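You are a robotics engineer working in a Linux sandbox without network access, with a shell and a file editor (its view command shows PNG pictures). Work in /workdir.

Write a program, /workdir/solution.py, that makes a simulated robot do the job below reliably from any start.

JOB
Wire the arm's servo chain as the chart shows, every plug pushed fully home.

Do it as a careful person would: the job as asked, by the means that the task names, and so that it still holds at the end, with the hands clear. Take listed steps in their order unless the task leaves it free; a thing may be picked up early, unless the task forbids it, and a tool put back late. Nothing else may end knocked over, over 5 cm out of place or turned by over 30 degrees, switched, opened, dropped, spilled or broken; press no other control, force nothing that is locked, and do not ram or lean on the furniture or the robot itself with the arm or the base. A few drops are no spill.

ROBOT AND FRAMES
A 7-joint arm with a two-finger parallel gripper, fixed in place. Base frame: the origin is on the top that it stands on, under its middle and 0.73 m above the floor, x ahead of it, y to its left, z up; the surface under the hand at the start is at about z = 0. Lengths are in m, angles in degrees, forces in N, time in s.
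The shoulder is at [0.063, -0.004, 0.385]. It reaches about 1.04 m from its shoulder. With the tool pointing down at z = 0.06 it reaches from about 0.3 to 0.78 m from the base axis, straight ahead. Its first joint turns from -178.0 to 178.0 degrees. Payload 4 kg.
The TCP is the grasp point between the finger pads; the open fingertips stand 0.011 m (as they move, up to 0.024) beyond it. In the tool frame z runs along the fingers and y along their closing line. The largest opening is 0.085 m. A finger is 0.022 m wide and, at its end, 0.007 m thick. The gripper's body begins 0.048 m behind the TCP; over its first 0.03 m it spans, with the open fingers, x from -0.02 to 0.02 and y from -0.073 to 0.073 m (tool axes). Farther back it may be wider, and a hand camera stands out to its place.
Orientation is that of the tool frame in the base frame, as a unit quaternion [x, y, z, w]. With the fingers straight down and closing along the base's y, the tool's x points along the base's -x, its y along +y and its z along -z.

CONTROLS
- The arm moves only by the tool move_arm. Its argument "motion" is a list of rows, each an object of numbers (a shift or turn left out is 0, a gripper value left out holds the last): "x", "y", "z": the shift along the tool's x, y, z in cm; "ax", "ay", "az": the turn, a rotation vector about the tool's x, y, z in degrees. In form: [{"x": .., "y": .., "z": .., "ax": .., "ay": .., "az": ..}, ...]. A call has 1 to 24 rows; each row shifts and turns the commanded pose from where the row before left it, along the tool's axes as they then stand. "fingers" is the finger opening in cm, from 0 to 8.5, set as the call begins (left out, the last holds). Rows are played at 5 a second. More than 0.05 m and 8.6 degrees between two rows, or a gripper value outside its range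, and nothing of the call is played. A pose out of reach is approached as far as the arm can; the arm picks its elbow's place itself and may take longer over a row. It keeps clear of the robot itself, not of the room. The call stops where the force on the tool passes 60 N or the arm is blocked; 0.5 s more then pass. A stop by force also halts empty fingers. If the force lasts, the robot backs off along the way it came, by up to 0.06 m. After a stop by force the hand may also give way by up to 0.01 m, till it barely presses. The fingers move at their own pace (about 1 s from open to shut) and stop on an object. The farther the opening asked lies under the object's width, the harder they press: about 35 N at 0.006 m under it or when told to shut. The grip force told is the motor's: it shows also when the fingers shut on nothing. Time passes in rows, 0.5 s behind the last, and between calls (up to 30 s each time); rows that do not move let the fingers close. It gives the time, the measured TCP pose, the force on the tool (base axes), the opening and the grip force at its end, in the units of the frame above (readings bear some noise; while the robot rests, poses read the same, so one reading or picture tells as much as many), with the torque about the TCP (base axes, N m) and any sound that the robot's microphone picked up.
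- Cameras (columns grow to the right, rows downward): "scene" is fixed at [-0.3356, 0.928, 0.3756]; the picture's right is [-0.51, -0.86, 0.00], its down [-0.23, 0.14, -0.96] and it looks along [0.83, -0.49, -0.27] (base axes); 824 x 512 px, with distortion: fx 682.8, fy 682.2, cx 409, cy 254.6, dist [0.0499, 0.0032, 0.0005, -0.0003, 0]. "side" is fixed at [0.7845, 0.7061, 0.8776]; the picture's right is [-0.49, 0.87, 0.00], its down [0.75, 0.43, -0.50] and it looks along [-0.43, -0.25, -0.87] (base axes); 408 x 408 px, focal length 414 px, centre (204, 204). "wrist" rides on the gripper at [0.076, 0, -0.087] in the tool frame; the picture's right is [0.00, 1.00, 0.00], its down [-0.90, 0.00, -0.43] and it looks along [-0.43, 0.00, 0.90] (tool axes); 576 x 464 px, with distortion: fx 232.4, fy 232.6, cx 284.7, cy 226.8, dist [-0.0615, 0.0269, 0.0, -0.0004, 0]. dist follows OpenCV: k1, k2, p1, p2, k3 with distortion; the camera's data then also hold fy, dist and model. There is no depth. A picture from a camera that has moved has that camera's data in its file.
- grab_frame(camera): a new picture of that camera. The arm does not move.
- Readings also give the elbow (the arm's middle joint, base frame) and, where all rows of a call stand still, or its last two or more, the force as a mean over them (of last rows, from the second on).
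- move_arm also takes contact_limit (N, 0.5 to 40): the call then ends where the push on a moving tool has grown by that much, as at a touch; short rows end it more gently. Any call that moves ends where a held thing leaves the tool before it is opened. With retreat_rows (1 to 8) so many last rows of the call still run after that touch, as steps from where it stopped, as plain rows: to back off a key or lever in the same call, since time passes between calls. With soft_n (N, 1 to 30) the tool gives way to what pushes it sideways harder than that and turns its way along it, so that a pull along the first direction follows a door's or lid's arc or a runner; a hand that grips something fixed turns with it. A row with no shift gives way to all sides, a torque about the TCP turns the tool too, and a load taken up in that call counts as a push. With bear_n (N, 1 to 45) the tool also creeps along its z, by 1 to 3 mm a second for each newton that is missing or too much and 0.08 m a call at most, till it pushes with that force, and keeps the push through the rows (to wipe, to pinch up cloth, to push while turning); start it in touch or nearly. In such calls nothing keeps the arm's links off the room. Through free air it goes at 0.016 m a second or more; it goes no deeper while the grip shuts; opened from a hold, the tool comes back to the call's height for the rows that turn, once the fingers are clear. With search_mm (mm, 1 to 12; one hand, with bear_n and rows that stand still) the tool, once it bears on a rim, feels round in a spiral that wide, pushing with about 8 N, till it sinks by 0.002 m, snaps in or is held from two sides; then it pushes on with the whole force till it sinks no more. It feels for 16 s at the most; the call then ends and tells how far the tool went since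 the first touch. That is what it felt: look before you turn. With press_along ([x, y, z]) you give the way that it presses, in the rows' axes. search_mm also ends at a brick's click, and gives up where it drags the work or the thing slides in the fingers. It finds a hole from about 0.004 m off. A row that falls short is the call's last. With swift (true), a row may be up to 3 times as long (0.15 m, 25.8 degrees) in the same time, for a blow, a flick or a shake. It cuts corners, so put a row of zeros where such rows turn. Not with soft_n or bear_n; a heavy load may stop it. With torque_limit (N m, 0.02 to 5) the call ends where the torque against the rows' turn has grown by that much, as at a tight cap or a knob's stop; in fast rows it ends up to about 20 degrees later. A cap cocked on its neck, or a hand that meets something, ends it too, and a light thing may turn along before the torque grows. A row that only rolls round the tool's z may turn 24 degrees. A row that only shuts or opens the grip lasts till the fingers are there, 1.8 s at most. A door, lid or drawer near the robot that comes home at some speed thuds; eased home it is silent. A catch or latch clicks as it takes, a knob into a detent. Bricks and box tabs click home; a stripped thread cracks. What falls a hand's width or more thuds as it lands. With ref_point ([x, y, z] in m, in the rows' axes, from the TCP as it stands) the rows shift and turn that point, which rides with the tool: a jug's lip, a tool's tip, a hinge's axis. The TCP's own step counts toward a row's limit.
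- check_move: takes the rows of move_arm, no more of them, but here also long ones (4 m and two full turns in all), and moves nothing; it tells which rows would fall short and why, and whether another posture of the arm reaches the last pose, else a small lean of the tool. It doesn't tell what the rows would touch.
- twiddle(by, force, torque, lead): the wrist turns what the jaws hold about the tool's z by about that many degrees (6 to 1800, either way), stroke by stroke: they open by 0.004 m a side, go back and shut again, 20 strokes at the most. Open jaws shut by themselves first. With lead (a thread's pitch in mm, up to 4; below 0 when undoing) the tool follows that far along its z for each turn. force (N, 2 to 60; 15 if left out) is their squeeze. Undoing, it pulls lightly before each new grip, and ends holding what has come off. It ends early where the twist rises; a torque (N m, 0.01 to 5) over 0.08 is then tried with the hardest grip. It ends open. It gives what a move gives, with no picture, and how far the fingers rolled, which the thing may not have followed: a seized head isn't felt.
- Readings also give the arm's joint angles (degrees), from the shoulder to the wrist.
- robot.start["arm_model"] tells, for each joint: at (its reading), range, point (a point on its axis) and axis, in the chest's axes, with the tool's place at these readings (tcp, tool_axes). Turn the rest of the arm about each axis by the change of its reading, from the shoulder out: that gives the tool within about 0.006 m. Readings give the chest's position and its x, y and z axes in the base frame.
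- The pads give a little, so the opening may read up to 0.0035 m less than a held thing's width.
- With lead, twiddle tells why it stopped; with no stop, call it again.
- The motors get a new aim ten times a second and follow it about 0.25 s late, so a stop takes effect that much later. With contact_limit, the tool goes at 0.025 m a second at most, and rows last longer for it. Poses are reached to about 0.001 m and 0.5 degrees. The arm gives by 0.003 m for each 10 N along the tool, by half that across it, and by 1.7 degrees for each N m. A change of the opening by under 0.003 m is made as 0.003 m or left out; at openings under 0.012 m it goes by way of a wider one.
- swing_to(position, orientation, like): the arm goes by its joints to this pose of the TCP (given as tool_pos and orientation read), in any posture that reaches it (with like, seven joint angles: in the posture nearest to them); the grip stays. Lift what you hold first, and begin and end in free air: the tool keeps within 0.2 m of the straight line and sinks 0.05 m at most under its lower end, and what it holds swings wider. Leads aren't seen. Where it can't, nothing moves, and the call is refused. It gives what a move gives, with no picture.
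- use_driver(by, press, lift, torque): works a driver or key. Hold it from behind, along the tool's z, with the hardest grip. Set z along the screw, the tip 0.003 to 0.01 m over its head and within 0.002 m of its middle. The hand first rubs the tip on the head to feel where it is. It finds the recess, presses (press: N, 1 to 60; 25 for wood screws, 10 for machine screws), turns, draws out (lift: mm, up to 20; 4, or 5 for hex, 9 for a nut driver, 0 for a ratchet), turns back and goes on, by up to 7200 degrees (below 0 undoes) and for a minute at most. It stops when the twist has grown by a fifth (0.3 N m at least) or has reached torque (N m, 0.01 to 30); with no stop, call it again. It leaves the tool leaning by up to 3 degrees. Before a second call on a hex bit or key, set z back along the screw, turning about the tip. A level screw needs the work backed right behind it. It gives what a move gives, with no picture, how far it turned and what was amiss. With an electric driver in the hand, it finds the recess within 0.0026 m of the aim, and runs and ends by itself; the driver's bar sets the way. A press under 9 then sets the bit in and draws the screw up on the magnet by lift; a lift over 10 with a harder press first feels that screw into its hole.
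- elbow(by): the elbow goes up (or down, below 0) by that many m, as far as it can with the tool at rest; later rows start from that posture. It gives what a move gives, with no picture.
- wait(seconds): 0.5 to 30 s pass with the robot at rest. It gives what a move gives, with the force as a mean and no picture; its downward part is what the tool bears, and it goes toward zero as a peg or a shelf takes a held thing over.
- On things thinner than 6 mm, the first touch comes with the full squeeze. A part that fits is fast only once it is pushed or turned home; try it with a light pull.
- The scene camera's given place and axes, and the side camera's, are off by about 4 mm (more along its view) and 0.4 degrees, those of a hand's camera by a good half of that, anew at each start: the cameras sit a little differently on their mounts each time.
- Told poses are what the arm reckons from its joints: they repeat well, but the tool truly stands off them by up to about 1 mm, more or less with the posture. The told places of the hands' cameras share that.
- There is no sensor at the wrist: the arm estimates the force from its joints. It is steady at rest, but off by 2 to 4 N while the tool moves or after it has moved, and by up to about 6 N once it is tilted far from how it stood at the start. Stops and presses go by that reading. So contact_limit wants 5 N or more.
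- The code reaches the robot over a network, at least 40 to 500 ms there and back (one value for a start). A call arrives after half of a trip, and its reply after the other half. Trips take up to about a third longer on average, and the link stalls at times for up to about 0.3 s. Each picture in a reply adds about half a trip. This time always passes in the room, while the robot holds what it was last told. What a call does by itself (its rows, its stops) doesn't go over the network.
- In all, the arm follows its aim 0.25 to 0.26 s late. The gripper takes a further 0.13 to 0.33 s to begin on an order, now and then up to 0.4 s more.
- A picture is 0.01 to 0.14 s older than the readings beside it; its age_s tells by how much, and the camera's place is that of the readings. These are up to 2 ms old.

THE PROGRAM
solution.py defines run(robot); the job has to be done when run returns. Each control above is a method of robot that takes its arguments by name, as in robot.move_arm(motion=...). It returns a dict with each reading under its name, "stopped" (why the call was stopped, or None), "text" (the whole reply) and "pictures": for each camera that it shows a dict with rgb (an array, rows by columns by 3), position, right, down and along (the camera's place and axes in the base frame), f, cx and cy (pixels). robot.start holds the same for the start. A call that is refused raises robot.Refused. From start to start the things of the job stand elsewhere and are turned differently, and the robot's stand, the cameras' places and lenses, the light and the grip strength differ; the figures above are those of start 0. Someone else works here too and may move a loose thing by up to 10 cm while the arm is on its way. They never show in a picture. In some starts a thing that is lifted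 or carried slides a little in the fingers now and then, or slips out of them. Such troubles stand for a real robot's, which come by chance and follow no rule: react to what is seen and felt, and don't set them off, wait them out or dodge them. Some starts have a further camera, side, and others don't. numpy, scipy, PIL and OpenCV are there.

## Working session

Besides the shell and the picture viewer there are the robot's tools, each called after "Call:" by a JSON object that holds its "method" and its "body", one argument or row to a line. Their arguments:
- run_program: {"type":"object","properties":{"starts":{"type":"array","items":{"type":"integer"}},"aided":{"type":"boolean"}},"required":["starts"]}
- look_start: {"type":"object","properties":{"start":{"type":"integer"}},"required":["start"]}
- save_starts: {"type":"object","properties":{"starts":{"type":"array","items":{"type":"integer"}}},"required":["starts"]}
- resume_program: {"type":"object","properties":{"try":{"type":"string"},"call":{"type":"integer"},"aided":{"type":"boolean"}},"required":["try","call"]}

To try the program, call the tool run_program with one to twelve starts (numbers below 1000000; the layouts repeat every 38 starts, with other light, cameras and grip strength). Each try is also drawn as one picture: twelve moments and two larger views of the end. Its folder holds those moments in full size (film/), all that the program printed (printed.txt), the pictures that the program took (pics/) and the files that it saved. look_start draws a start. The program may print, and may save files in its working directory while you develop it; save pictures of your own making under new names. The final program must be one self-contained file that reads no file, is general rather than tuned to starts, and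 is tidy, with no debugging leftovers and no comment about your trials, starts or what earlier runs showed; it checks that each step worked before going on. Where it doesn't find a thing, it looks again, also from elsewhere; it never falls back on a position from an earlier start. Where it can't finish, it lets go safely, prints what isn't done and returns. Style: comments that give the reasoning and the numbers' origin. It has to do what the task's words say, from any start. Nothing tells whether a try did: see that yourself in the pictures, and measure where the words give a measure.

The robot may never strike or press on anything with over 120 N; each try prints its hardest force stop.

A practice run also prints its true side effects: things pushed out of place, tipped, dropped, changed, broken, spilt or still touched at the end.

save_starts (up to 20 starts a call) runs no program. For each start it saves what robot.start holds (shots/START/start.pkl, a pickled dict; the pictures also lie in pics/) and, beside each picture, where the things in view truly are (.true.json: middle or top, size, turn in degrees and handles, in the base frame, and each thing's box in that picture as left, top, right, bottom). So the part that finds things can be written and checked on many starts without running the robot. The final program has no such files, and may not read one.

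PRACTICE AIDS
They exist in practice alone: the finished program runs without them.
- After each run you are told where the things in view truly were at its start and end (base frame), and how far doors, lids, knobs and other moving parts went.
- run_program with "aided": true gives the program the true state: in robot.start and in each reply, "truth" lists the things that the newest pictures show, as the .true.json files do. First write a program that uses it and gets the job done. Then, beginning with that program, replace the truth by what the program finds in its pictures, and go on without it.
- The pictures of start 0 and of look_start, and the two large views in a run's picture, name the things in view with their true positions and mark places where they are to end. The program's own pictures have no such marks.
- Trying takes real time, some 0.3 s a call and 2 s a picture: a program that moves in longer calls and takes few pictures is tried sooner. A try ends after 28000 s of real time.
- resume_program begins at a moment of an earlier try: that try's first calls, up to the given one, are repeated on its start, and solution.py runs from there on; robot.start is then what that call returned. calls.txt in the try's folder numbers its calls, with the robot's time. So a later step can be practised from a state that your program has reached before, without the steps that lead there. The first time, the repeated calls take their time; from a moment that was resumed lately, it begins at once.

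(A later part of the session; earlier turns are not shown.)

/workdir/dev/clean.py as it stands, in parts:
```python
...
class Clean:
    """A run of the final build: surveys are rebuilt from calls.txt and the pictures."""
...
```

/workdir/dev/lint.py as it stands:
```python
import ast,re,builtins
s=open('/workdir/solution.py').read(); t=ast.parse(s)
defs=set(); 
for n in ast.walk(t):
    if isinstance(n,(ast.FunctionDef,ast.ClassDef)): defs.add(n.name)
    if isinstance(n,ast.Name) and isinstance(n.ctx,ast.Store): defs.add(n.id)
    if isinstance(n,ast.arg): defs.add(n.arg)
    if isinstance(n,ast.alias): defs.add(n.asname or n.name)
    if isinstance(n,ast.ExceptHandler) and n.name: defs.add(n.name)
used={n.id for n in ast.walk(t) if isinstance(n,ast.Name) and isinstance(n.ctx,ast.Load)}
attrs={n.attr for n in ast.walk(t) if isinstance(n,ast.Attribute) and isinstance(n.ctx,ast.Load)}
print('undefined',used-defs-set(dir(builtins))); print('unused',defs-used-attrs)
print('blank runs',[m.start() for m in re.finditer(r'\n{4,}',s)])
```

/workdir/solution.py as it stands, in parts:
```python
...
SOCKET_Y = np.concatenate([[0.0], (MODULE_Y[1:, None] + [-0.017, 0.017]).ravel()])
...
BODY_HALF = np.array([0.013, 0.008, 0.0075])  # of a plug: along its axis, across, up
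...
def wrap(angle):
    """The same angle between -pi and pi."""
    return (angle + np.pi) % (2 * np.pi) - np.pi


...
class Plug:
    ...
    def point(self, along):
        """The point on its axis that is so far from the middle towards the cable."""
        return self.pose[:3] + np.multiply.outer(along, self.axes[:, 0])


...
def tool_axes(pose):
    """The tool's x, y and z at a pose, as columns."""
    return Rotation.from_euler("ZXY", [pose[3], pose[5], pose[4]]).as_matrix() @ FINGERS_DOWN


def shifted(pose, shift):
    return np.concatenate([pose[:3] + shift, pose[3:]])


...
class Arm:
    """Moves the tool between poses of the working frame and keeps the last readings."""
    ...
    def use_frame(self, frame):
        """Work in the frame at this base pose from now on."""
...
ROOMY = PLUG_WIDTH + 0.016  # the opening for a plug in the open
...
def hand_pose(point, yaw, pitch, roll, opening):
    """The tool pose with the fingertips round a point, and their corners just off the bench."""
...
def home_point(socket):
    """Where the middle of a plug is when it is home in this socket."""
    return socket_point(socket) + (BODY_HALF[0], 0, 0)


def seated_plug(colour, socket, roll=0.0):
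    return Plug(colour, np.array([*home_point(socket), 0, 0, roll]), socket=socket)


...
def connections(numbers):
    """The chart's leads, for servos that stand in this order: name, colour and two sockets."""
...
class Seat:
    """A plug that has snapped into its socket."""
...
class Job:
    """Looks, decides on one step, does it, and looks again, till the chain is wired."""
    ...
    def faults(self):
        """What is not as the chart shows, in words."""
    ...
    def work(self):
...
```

Call:
{"method": "run_program", "body": {
  "starts": [1000,1001,1002,1003,1004,1005,1006,1007,1008,1009]
}}

```text
start 1000: the program ran to its end; ended at 1174 s after 480 calls; force stops 0; side effects: none; picture: runs/050_start1000/film.png
truly, at the start (base frame, m): power lead middle [0.569, 0.548, 0.004]; power plug middle [0.559, 0.444, 0.008], turned 162.0 degrees; power plug middle [0.514, 0.456, 0.008], turned 159.0 degrees; bus lead middle [0.521, 0.47, 0.003]; bus plug middle [0.496, 0.365, 0.008], turned 154.0 degrees; bus plug middle [0.453, 0.386, 0.008], turned 154.0 degrees; bus lead middle [0.308, 0.531, 0.003]; bus plug middle [0.312, 0.423, 0.008], turned 169.0 degrees; bus plug middle [0.264, 0.432, 0.008], turned 169.0 degrees; bus lead middle [0.2, 0.494, 0.003]; bus plug middle [0.2, 0.386, 0.008], turned 167.0 degrees; bus plug middle [0.153, 0.397, 0.008], turned 167.0 degrees; bus lead middle [0.111, 0.619, 0.002]; bus plug middle [0.14, 0.516, 0.008], turned -177.0 degrees; bus plug middle [0.092, 0.514, 0.008], turned -177.0 degrees; wiring chart middle [0.359, 0.12, 0.133], turned 173.0 degrees
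truly, at the end (base frame, m): power lead middle [0.551, 0.427, 0.022]; power plug middle [0.595, 0.328, 0.042], turned -180.0 degrees; power plug middle [0.507, 0.327, 0.042], turned -180.0 degrees; bus lead middle [0.384, 0.421, 0.025]; bus plug middle [0.473, 0.326, 0.042], turned -180.0 degrees; bus plug middle [0.297, 0.326, 0.042], turned 180.0 degrees; bus lead middle [0.331, 0.424, 0.022]; bus plug middle [0.399, 0.326, 0.042], turned -180.0 degrees; bus plug middle [0.263, 0.326, 0.042], turned -180.0 degrees; bus lead middle [0.28, 0.421, 0.024]; bus plug middle [0.365, 0.326, 0.042], turned -180.0 degrees; bus plug middle [0.195, 0.326, 0.042], turned -180.0 degrees; bus lead middle [0.127, 0.428, 0.022]; bus plug middle [0.161, 0.326, 0.042], turned -180.0 degrees; bus plug middle [0.093, 0.326, 0.042], turned 180.0 degrees; wiring chart middle [0.359, 0.12, 0.133], turned 173.0 degrees
The chain is wired, all plugs home.

start 1001: the program ran to its end; ended at 1217 s after 457 calls; force stops 0; side effects: none; picture: runs/050_start1001/film.png
truly, at the start (base frame, m): power lead middle [0.6, 0.014, 0.003]; power plug middle [0.495, 0.026, 0.008], turned 71.0 degrees; power plug middle [0.511, 0.071, 0.008], turned 71.0 degrees; bus lead middle [0.593, 0.13, 0.003]; bus plug middle [0.487, 0.11, 0.008], turned 88.0 degrees; bus plug middle [0.489, 0.158, 0.008], turned 88.0 degrees; bus lead middle [0.599, 0.295, 0.003]; bus plug middle [0.492, 0.284, 0.008], turned 83.0 degrees; bus plug middle [0.498, 0.332, 0.008], turned 83.0 degrees; bus lead middle [0.645, 0.404, 0.003]; bus plug middle [0.541, 0.377, 0.008], turned 91.0 degrees; bus plug middle [0.54, 0.425, 0.008], turned 91.0 degrees; bus lead middle [0.663, 0.574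, 0.003]; bus plug middle [0.57, 0.52, 0.008], turned 107.0 degrees; bus plug middle [0.556, 0.566, 0.008], turned 107.0 degrees; wiring chart middle [0.242, 0.164, 0.133], turned 86.0 degrees
truly, at the end (base frame, m): power lead middle [0.527, 0.049, 0.022]; power plug middle [0.427, 0.005, 0.042], turned 90.0 degrees; power plug middle [0.427, 0.093, 0.042], turned 89.0 degrees; bus lead middle [0.52, 0.215, 0.025]; bus plug middle [0.425, 0.127, 0.042], turned 90.0 degrees; bus plug middle [0.426, 0.303, 0.042], turned 90.0 degrees; bus lead middle [0.524, 0.269, 0.022]; bus plug middle [0.426, 0.201, 0.042], turned 90.0 degrees; bus plug middle [0.425, 0.337, 0.042], turned 90.0 degrees; bus lead middle [0.521, 0.319, 0.024]; bus plug middle [0.425, 0.235, 0.042], turned 90.0 degrees; bus plug middle [0.426, 0.405, 0.042], turned 90.0 degrees; bus lead middle [0.528, 0.472, 0.022]; bus plug middle [0.425, 0.439, 0.042], turned 90.0 degrees; bus plug middle [0.426, 0.507, 0.042], turned 90.0 degrees; wiring chart middle [0.242, 0.164, 0.133], turned 86.0 degrees
The chain is wired, all plugs home.

start 1002: the program ran to its end; ended at 1164 s after 483 calls; force stops 0; side effects: none; picture: runs/050_start1002/film.png
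truly, at the start (base frame, m): power lead middle [0.658, 0.092, 0.003]; power plug middle [0.59, 0.011, 0.008], turned 127.0 degrees; power plug middle [0.561, 0.05, 0.008], turned 127.0 degrees; bus lead middle [0.6, 0.079, 0.007]; bus plug middle [0.496, 0.116, 0.008], turned 51.0 degrees; bus plug middle [0.527, 0.153, 0.008], turned 51.0 degrees; bus lead middle [0.622, 0.271, 0.003]; bus plug middle [0.522, 0.231, 0.008], turned 99.0 degrees; bus plug middle [0.516, 0.279, 0.008], turned 98.0 degrees; bus lead middle [0.656, 0.366, 0.003]; bus plug middle [0.55, 0.348, 0.008], turned 85.0 degrees; bus plug middle [0.554, 0.394, 0.008], turned 87.0 degrees; bus lead middle [0.703, 0.502, 0.003]; bus plug middle [0.605, 0.457, 0.008], turned 102.0 degrees; bus plug middle [0.596, 0.504, 0.008], turned 102.0 degrees; target cube middle [0.557, -0.19, 0.016], turned 87.0 degrees
truly, at the end (base frame, m): power lead middle [0.499, 0.047, 0.025]; power plug middle [0.427, 0.005, 0.042], turned 90.0 degrees; power plug middle [0.428, 0.092, 0.042], turned 88.0 degrees; bus lead middle [0.52, 0.22, 0.028]; bus plug middle [0.425, 0.127, 0.042], turned 90.0 degrees; bus plug middle [0.426, 0.303, 0.042], turned 90.0 degrees; bus lead middle [0.524, 0.269, 0.022]; bus plug middle [0.425, 0.201, 0.042], turned 90.0 degrees; bus plug middle [0.425, 0.337, 0.042], turned 90.0 degrees; bus lead middle [0.521, 0.32, 0.025]; bus plug middle [0.425, 0.235, 0.042], turned 90.0 degrees; bus plug middle [0.425, 0.405, 0.042], turned 90.0 degrees; bus lead middle [0.528, 0.473, 0.023]; bus plug middle [0.425, 0.439, 0.042], turned 90.0 degrees; bus plug middle [0.425, 0.507, 0.042], turned 90.0 degrees; target cube middle [0.381, -0.19, 0.016], turned 105.0 degrees
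Looking again: the fingers did not close on the lead alone.
The chain is wired, all plugs home.

start 1003: the program ran to its end; ended at 1121 s after 435 calls; force stops 0; side effects: none; picture: runs/050_start1003/film.png
truly, at the start (base frame, m): power lead middle [0.603, -0.619, 0.003]; power plug middle [0.515, -0.67, 0.008], turned 104.0 degrees; power plug middle [0.495, -0.627, 0.008], turned 103.0 degrees; bus lead middle [0.603, -0.586, 0.006]; bus plug middle [0.5, -0.543, 0.008], turned 55.0 degrees; bus plug middle [0.534, -0.511, 0.008], turned 63.0 degrees; bus lead middle [0.615, -0.473, 0.003]; bus plug middle [0.51, -0.452, 0.008], turned 66.0 degrees; bus plug middle [0.529, -0.408, 0.008], turned 66.0 degrees; bus lead middle [0.654, -0.295, 0.003]; bus plug middle [0.549, -0.317, 0.008], turned 89.0 degrees; bus plug middle [0.55, -0.269, 0.008], turned 89.0 degrees; bus lead middle [0.58, -0.239, 0.003]; bus plug middle [0.471, -0.251, 0.008], turned 76.0 degrees; bus plug middle [0.482, -0.204, 0.008], turned 76.0 degrees; wiring chart middle [0.198, -0.415, 0.133], turned 80.0 degrees
truly, at the end (base frame, m): power lead middle [0.527, -0.651, 0.023]; power plug middle [0.427, -0.695, 0.042], turned 90.0 degrees; power plug middle [0.427, -0.607, 0.042], turned 90.0 degrees; bus lead middle [0.52, -0.484, 0.026]; bus plug middle [0.425, -0.573, 0.042], turned 90.0 degrees; bus plug middle [0.425, -0.397, 0.042], turned 90.0 degrees; bus lead middle [0.524, -0.43, 0.022]; bus plug middle [0.425, -0.499, 0.042], turned 90.0 degrees; bus plug middle [0.425, -0.363, 0.042], turned 90.0 degrees; bus lead middle [0.521, -0.38, 0.024]; bus plug middle [0.425, -0.465, 0.042], turned 90.0 degrees; bus plug middle [0.425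, -0.295, 0.042], turned 90.0 degrees; bus lead middle [0.527, -0.215, 0.023]; bus plug middle [0.425, -0.261, 0.042], turned 90.0 degrees; bus plug middle [0.425, -0.193, 0.042], turned 90.0 degrees; target cube middle [0.381, -0.89, 0.016], turned 105.0 degrees
The chain is wired, all plugs home.

start 1004: the program ran to its end; ended at 1078 s after 449 calls; force stops 0; side effects: none; picture: runs/050_start1004/film.png
truly, at the start (base frame, m): power lead middle [0.869, -0.054, 0.003]; power plug middle [0.847, -0.158, 0.008], turned 155.0 degrees; power plug middle [0.804, -0.137, 0.008], turned 154.0 degrees; bus lead middle [0.86, 0.029, 0.004]; bus plug middle [0.774, -0.037, 0.008], turned 116.0 degrees; bus plug middle [0.762, -0.007, 0.008], turned 123.0 degrees; bus lead middle [0.792, 0.104, 0.003]; bus plug middle [0.696, 0.055, 0.008], turned 104.0 degrees; bus plug middle [0.684, 0.102, 0.008], turned 104.0 degrees; bus lead middle [0.631, 0.238, 0.003]; bus plug middle [0.6, 0.135, 0.008], turned 150.0 degrees; bus plug middle [0.558, 0.159, 0.008], turned 150.0 degrees; bus lead middle [0.542, 0.363, 0.003]; bus plug middle [0.507, 0.261, 0.008], turned 148.0 degrees; bus plug middle [0.466, 0.287, 0.008], turned 148.0 degrees; ballast slug middle [0.325, 0.375, 0.015], turned 45.0 degrees
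truly, at the end (base frame, m): power lead middle [0.834, -0.088, 0.023]; power plug middle [0.794, -0.189, 0.042], turned 135.0 degrees; power plug middle [0.732, -0.127, 0.042], turned 134.0 degrees; bus lead middle [0.711, 0.025, 0.025]; bus plug middle [0.706, -0.104, 0.042], turned 135.0 degrees; bus plug middle [0.582, 0.02, 0.042], turned 134.0 degrees; bus lead middle [0.675, 0.066, 0.022]; bus plug middle [0.654, -0.052, 0.042], turned 135.0 degrees; bus plug middle [0.558, 0.044, 0.042], turned 135.0 degrees; bus lead middle [0.638, 0.099, 0.024]; bus plug middle [0.63, -0.028, 0.042], turned 135.0 degrees; bus plug middle [0.51, 0.092, 0.042], turned 134.0 degrees; bus lead middle [0.534, 0.212, 0.022]; bus plug middle [0.486, 0.116, 0.042], turned 135.0 degrees; bus plug middle [0.438, 0.164, 0.042], turned 135.0 degrees; target cube middle [0.899, -0.36, 0.016], turned 150.0 degrees
The chain is wired, all plugs home.

start 1005: the program ran to its end; ended at 1288 s after 449 calls; force stops 0; side effects: none; picture: runs/050_start1005/film.png
truly, at the start (base frame, m): power lead middle [0.598, 0.066, 0.003]; power plug middle [0.508, 0.011, 0.008], turned 108.0 degrees; power plug middle [0.492, 0.057, 0.008], turned 108.0 degrees; bus lead middle [0.67, 0.187, 0.003]; bus plug middle [0.566, 0.157, 0.008], turned 95.0 degrees; bus plug middle [0.566, 0.203, 0.008], turned 96.0 degrees; bus lead middle [0.61, 0.264, 0.003]; bus plug middle [0.503, 0.266, 0.008], turned 74.0 degrees; bus plug middle [0.514, 0.313, 0.008], turned 75.0 degrees; bus lead middle [0.619, 0.385, 0.004]; bus plug middle [0.513, 0.373, 0.008], turned 84.0 degrees; bus plug middle [0.517, 0.421, 0.008], turned 82.0 degrees; bus lead middle [0.572, 0.445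, 0.003]; bus plug middle [0.469, 0.472, 0.008], turned 61.0 degrees; bus plug middle [0.49, 0.516, 0.008], turned 62.0 degrees; target cube middle [0.557, -0.19, 0.016], turned 87.0 degrees
truly, at the end (base frame, m): power lead middle [0.527, 0.049, 0.022]; power plug middle [0.427, 0.005, 0.042], turned 90.0 degrees; power plug middle [0.427, 0.093, 0.042], turned 90.0 degrees; bus lead middle [0.52, 0.216, 0.024]; bus plug middle [0.425, 0.127, 0.042], turned 90.0 degrees; bus plug middle [0.425, 0.303, 0.042], turned 90.0 degrees; bus lead middle [0.524, 0.269, 0.022]; bus plug middle [0.425, 0.201, 0.042], turned 90.0 degrees; bus plug middle [0.425, 0.337, 0.042], turned 90.0 degrees; bus lead middle [0.521, 0.321, 0.025]; bus plug middle [0.425, 0.235, 0.042], turned 90.0 degrees; bus plug middle [0.425, 0.405, 0.042], turned 90.0 degrees; bus lead middle [0.528, 0.473, 0.022]; bus plug middle [0.425, 0.439, 0.042], turned 90.0 degrees; bus plug middle [0.425, 0.507, 0.042], turned 90.0 degrees; target cube middle [0.381, -0.19, 0.016], turned 105.0 degrees
The chain is wired, all plugs home.

start 1006: the program ran to its end; ended at 1013 s after 412 calls; force stops 0; side effects: none; picture: runs/050_start1006/film.png
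truly, at the start (base frame, m): power lead middle [0.549, 0.519, 0.003]; power plug middle [0.599, 0.426, 0.008], turned -165.0 degrees; power plug middle [0.553, 0.413, 0.008], turned -165.0 degrees; bus lead middle [0.454, 0.557, 0.003]; bus plug middle [0.503, 0.453, 0.008], turned -160.0 degrees; bus plug middle [0.45, 0.457, 0.008], turned -167.0 degrees; bus lead middle [0.338, 0.504, 0.003]; bus plug middle [0.383, 0.405, 0.008], turned -165.0 degrees; bus plug middle [0.346, 0.4, 0.008], turned -164.0 degrees; bus lead middle [0.25, 0.476, 0.003]; bus plug middle [0.257, 0.369, 0.008], turned 171.0 degrees; bus plug middle [0.21, 0.377, 0.008], turned 171.0 degrees; bus lead middle [0.06, 0.496, 0.003]; bus plug middle [0.088, 0.392, 0.008], turned -178.0 degrees; bus plug middle [0.04, 0.39, 0.008], turned -178.0 degrees; wiring chart middle [0.358, 0.124, 0.133], turned 172.0 degrees
truly, at the end (base frame, m): power lead middle [0.551, 0.427, 0.022]; power plug middle [0.595, 0.328, 0.042], turned 180.0 degrees; power plug middle [0.507, 0.327, 0.042], turned 180.0 degrees; bus lead middle [0.385, 0.42, 0.024]; bus plug middle [0.473, 0.326, 0.042], turned -180.0 degrees; bus plug middle [0.297, 0.326, 0.042], turned 180.0 degrees; bus lead middle [0.34, 0.42, 0.019]; bus plug middle [0.399, 0.326, 0.042], turned 180.0 degrees; bus plug middle [0.263, 0.326, 0.042], turned -180.0 degrees; bus lead middle [0.281, 0.421, 0.025]; bus plug middle [0.365, 0.326, 0.042], turned -180.0 degrees; bus plug middle [0.195, 0.326, 0.042], turned 179.0 degrees; bus lead middle [0.127, 0.428, 0.022]; bus plug middle [0.161, 0.326, 0.042], turned -180.0 degrees; bus plug middle [0.093, 0.326, 0.042], turned 180.0 degrees; wiring chart middle [0.358, 0.124, 0.133],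 turned 172.0 degrees
The chain is wired, all plugs home.

start 1007: the program ran to its end; ended at 1027 s after 429 calls; force stops 0; side effects: none; picture: runs/050_start1007/film.png
truly, at the start (base frame, m): power lead middle [0.647, -0.065, 0.003]; power plug middle [0.543, -0.083, 0.008], turned 86.0 degrees; power plug middle [0.546, -0.035, 0.008], turned 86.0 degrees; bus lead middle [0.635, 0.061, 0.003]; bus plug middle [0.531, 0.088, 0.008], turned 63.0 degrees; bus plug middle [0.553, 0.13, 0.008], turned 63.0 degrees; bus lead middle [0.581, 0.252, 0.003]; bus plug middle [0.484, 0.206, 0.008], turned 103.0 degrees; bus plug middle [0.473, 0.253, 0.008], turned 103.0 degrees; bus lead middle [0.666, 0.371, 0.003]; bus plug middle [0.59, 0.295, 0.008], turned 122.0 degrees; bus plug middle [0.565, 0.335, 0.008], turned 123.0 degrees; bus lead middle [0.572, 0.391, 0.003]; bus plug middle [0.47, 0.349, 0.008], turned 90.0 degrees; bus plug middle [0.47, 0.397, 0.008], turned 91.0 degrees; target cube middle [0.557, -0.24, 0.016], turned 87.0 degrees
truly, at the end (base frame, m): power lead middle [0.527, -0.001, 0.022]; power plug middle [0.427, -0.045, 0.042], turned 90.0 degrees; power plug middle [0.427, 0.043, 0.042], turned 90.0 degrees; bus lead middle [0.52, 0.165, 0.024]; bus plug middle [0.425, 0.077, 0.042], turned 90.0 degrees; bus plug middle [0.426, 0.253, 0.041], turned 89.0 degrees; bus lead middle [0.524, 0.219, 0.022]; bus plug middle [0.426, 0.151, 0.042], turned 90.0 degrees; bus plug middle [0.425, 0.287, 0.042], turned 90.0 degrees; bus lead middle [0.521, 0.269, 0.025]; bus plug middle [0.425, 0.185, 0.042], turned 90.0 degrees; bus plug middle [0.426, 0.355, 0.042], turned 89.0 degrees; bus lead middle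 [0.527, 0.433, 0.023]; bus plug middle [0.425, 0.389, 0.042], turned 90.0 degrees; bus plug middle [0.426, 0.457, 0.042], turned 90.0 degrees; target cube middle [0.381, -0.24, 0.016], turned 105.0 degrees
The chain is wired, all plugs home.

start 1008: the program ran to its end; ended at 1152 s after 505 calls; force stops 0; side effects: none; picture: runs/050_start1008/film.png
truly, at the start (base frame, m): power lead middle [0.564, -0.041, 0.003]; power plug middle [0.463, -0.007, 0.008], turned 58.0 degrees; power plug middle [0.489, 0.034, 0.008], turned 58.0 degrees; bus lead middle [0.605, 0.133, 0.003]; bus plug middle [0.502, 0.102, 0.008], turned 94.0 degrees; bus plug middle [0.499, 0.15, 0.008], turned 94.0 degrees; bus lead middle [0.59, 0.244, 0.004]; bus plug middle [0.481, 0.222, 0.008], turned 90.0 degrees; bus plug middle [0.488, 0.269, 0.008], turned 90.0 degrees; bus lead middle [0.65, 0.295, 0.005]; bus plug middle [0.556, 0.321, 0.008], turned 56.0 degrees; bus plug middle [0.561, 0.365, 0.008], turned 64.0 degrees; bus lead middle [0.59, 0.467, 0.003]; bus plug middle [0.483, 0.476, 0.008], turned 72.0 degrees; bus plug middle [0.498, 0.522, 0.008], turned 72.0 degrees; target cube middle [0.469, -0.19, 0.016], turned 96.0 degrees
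truly, at the end (base frame, m): power lead middle [0.527, 0.048, 0.022]; power plug middle [0.427, 0.005, 0.042], turned 90.0 degrees; power plug middle [0.427, 0.093, 0.042], turned 90.0 degrees; bus lead middle [0.521, 0.216, 0.025]; bus plug middle [0.426, 0.127, 0.041], turned 90.0 degrees; bus plug middle [0.426, 0.303, 0.042], turned 90.0 degrees; bus lead middle [0.524, 0.268, 0.022]; bus plug middle [0.426, 0.201, 0.042], turned 90.0 degrees; bus plug middle [0.425, 0.337, 0.042], turned 90.0 degrees; bus lead middle [0.521, 0.319, 0.024]; bus plug middle [0.426, 0.235, 0.042], turned 90.0 degrees; bus plug middle [0.426, 0.405, 0.042], turned 89.0 degrees; bus lead middle [0.528, 0.472, 0.023]; bus plug middle [0.425, 0.439, 0.042], turned 90.0 degrees; bus plug middle [0.425, 0.507, 0.042], turned 90.0 degrees; wiring chart middle [0.238, 0.231, 0.133], turned 91.0 degrees
The chain is wired, all plugs home.

start 1009: the program ran to its end; ended at 1135 s after 473 calls; force stops 0; side effects: none; picture: runs/050_start1009/film.png
truly, at the start (base frame, m): power lead middle [0.578, 0.056, 0.004]; power plug middle [0.489, -0.003, 0.008], turned 111.0 degrees; power plug middle [0.474, 0.04, 0.008], turned 110.0 degrees; bus lead middle [0.609, 0.117, 0.004]; bus plug middle [0.505, 0.127, 0.008], turned 71.0 degrees; bus plug middle [0.514, 0.173, 0.008], turned 72.0 degrees; bus lead middle [0.577, 0.262, 0.003]; bus plug middle [0.47, 0.261, 0.008], turned 77.0 degrees; bus plug middle [0.48, 0.308, 0.008], turned 77.0 degrees; bus lead middle [0.588, 0.49, 0.003]; bus plug middle [0.517, 0.41, 0.008], turned 126.0 degrees; bus plug middle [0.489, 0.449, 0.008], turned 126.0 degrees; bus lead middle [0.595, 0.59, 0.003]; bus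 plug middle [0.503, 0.534, 0.008], turned 108.0 degrees; bus plug middle [0.488, 0.58, 0.008], turned 108.0 degrees; target cube middle [0.469, -0.19, 0.016], turned 96.0 degrees
truly, at the end (base frame, m): power lead middle [0.527, 0.049, 0.022]; power plug middle [0.427, 0.005, 0.042], turned 90.0 degrees; power plug middle [0.427, 0.093, 0.042], turned 90.0 degrees; bus lead middle [0.521, 0.215, 0.025]; bus plug middle [0.426, 0.127, 0.042], turned 90.0 degrees; bus plug middle [0.426, 0.303, 0.042], turned 89.0 degrees; bus lead middle [0.524, 0.269, 0.022]; bus plug middle [0.425, 0.201, 0.042], turned 90.0 degrees; bus plug middle [0.425, 0.337, 0.042], turned 90.0 degrees; bus lead middle [0.521, 0.319, 0.024]; bus plug middle [0.425, 0.235, 0.042], turned 90.0 degrees; bus plug middle [0.426, 0.405, 0.042], turned 90.0 degrees; bus lead middle [0.528, 0.472, 0.022]; bus plug middle [0.425, 0.439, 0.042], turned 90.0 degrees; bus plug middle [0.425, 0.507, 0.042], turned 90.0 degrees; target cube middle [0.381, -0.19, 0.016], turned 105.0 degrees
Looking again: the fingers did not close on the lead alone.
The chain is wired, all plugs home.
```

```bash
cd /workdir/dev && cmp ../solution.py final_v34.py && cp -r ../src src_v34 && python - <<'E'
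from clean import *
c=Clean('049_start230')
extra='''

def run(robot):
    arm = Arm(robot)
    arm.use_frame(%r)
    arm.mount = np.array(%r)
    arm.goal[3] = wrap(arm.goal[3])
    job = Job(arm, connections([2, 1, 3, 4]))
    job.PATIENCE = 2
    for k in range(10):
        colour = "red" if k < 2 else "white"
        job.seats[k] = Seat(seated_plug(colour, k), nominal(colour, k), undisturbed=False)
    job.joined = set(range(8))
    press = job.press
    def told(*a, **k):
        out = press(*a, **k)
        print("press", round(arm.pose[1], 3), out)
        return out
    job.press = told
    job.work()
    print(job.faults(), [round(1000 * s.gap, 1) for s in job.seats.values()])


def nominal(colour, k):
    lying = Plug(colour, np.array([0.1, SOCKET_Y[k], BODY_HALF[2], 0, 0, 0]))
    hold = hand_pose(lying.point(0.004), 0, 0, 0, ROOMY)
    in_hand = (lying.pose[:3] - hold[:3]) @ tool_axes(hold) * (1, 0, 1)
    pose = np.array([*home_point(k), 0.0, 0.0, 0.0])
    return shifted(pose, -tool_axes(pose) @ in_hand)
''' % (c.frame.tolist(), c.mount.tolist())
src=open('final_v34.py').read()+extra
open('/workdir/solution.py','w').write(src)
g={'__name__':'sol'}; exec(src,g); print(g['nominal']('white',3), c.frame)
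E
```

```text
[0.017 0.196 0.063 0.    0.    0.   ] [ 0.41342915  0.00387477 -0.00239567]
```

Call:
{"method": "resume_program", "body": {
  "try": "049_start230",
  "call": 805
}}

```text
start 230: the program ran to its end; ended at 3179 s after 190 calls; force stops 0; side effects: none; picture: runs/051_start230/film.png
truly, at the start (base frame, m): power lead middle [0.62, -0.047, 0.003]; power plug middle [0.519, -0.014, 0.008], turned 59.0 degrees; power plug middle [0.544, 0.027, 0.008], turned 59.0 degrees; bus lead middle [0.667, 0.115, 0.003]; bus plug middle [0.562, 0.136, 0.008], turned 66.0 degrees; bus plug middle [0.581, 0.18, 0.008], turned 66.0 degrees; bus lead middle [0.614, 0.325, 0.004]; bus plug middle [0.513, 0.277, 0.008], turned 107.0 degrees; bus plug middle [0.513, 0.319, 0.008], turned 108.0 degrees; bus lead middle [0.587, 0.385, 0.004]; bus plug middle [0.479, 0.392, 0.008], turned 76.0 degrees; bus plug middle [0.493, 0.432, 0.008], turned 76.0 degrees; bus lead middle [0.659, 0.593, 0.003]; bus plug middle [0.591, 0.509, 0.008], turned 128.0 degrees; bus plug middle [0.562, 0.547, 0.008], turned 128.0 degrees; target cube middle [0.557, -0.19, 0.016], turned 87.0 degrees
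truly, at the end (base frame, m): power lead middle [0.527, 0.049, 0.022]; power plug middle [0.427, 0.005, 0.042], turned 90.0 degrees; power plug middle [0.427, 0.093, 0.042], turned 90.0 degrees; bus lead middle [0.519, 0.214, 0.021]; bus plug middle [0.425, 0.127, 0.042], turned 90.0 degrees; bus plug middle [0.425, 0.303, 0.042], turned 90.0 degrees; bus lead middle [0.478, 0.323, 0.036]; bus plug middle [0.425, 0.201, 0.042], turned 90.0 degrees; bus plug middle [0.426, 0.337, 0.042], turned 91.0 degrees; bus lead middle [0.49, 0.425, 0.031]; bus plug middle [0.425, 0.507, 0.042], turned 90.0 degrees; bus plug middle [0.425, 0.439, 0.042], turned 90.0 degrees; bus lead middle [0.515, 0.338, 0.026]; bus plug middle [0.425, 0.235, 0.042], turned 90.0 degrees; bus plug middle [0.426, 0.405, 0.042], turned 90.0 degrees; target cube middle [0.381, -0.19, 0.016], turned 105.0 degrees
press 0.0 ('stuck', np.float64(-0.0008299746229380664))
press 0.088 ('stuck', np.float64(-4.0557087738191805e-05))
press 0.122 ('stuck', np.float64(0.0007782270386263133))
press 0.196 ('stuck', np.float64(0.00010142785769719567))
press 0.23 ('stuck', np.float64(-0.00028002413961587813))
press 0.298 ('stuck', np.float64(-0.00034245100852099697))
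press 0.332 ('stuck', np.float64(0.0001768131131915894))
press 0.4 ('stuck', np.float64(0.00011414667705646545))
press 0.434 ('stuck', np.float64(-0.0002673053202566049))
press 0.502 ('stuck', np.float64(0.0005700256609439264))
[] [np.float64(0.0), np.float64(0.5), np.float64(1.0), np.float64(0.5), np.float64(0.0), np.float64(0.0), np.float64(0.0), np.float64(0.5), np.float64(0.8), np.float64(0.0)]
```

```bash
cd /workdir && cp dev/final_v34.py solution.py && cmp solution.py runs/050_start1000/solution.py && echo "final file restored"
```

```text
final file restored
```

View /workdir/runs/051_start230/film.png

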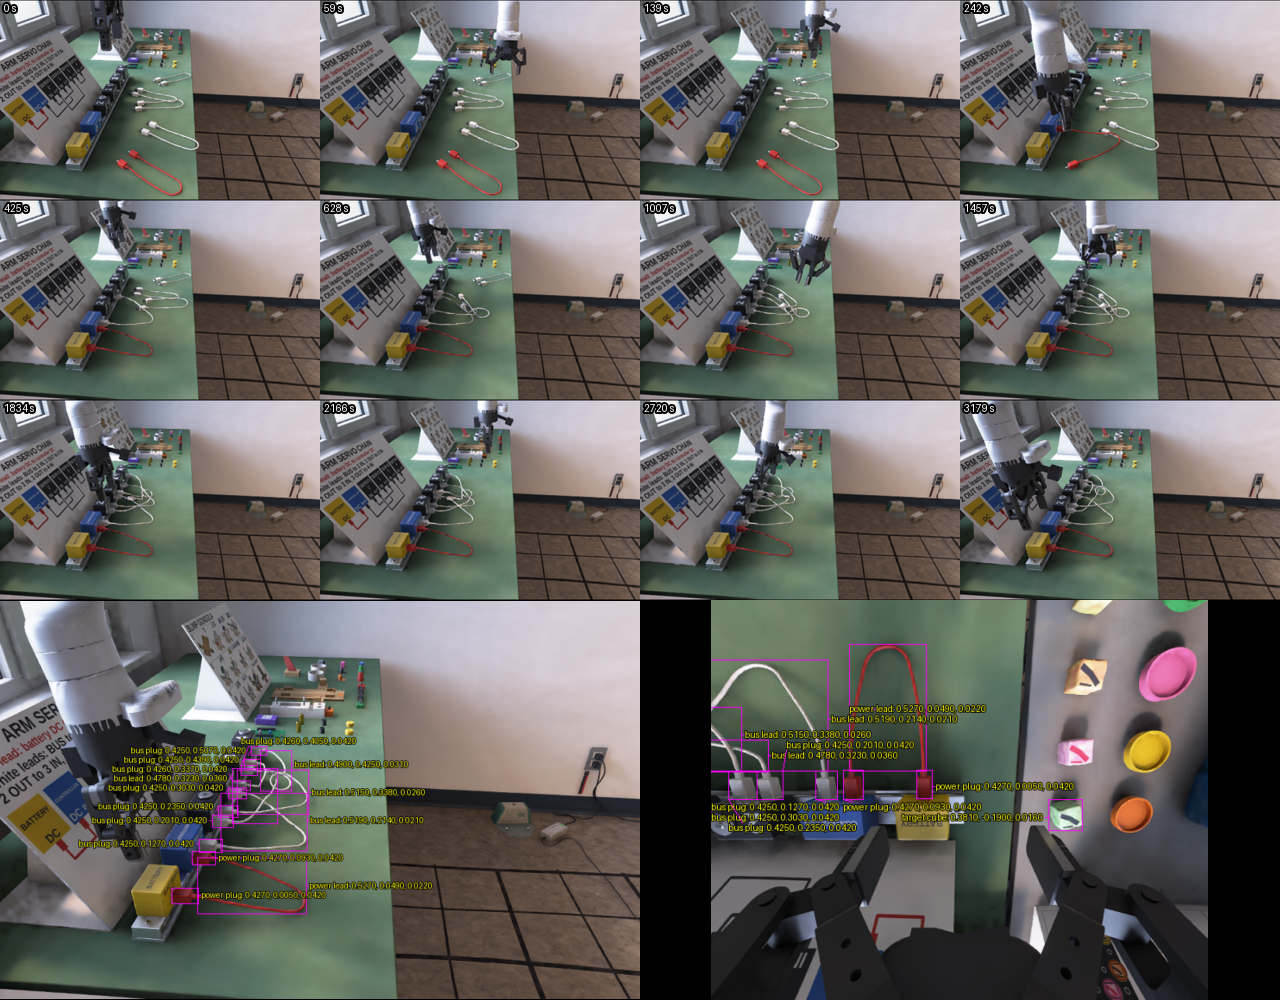

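```bash
cd /workdir && cmp solution.py dev/final_v34.py && python dev/lint.py && tail -11 solution.py && grep -c "open(" solution.py
```

```text
undefined set()
unused {'run', '_', '__init__'}
blank runs []

def run(robot):
    arm, job = Arm(robot), None
    try:
        job = Job(arm, connections(locate_rail(arm)))
        job.work()
    except (Trouble, robot.Refused) as reason:
        print(f"Stopped: {reason}.")
        arm.withdraw()
    faults = job.faults() if job else ["nothing is wired"]
    print(f"Not done: {'; '.join(faults)}." if faults else "The chain is wired, all plugs home.")
0
```

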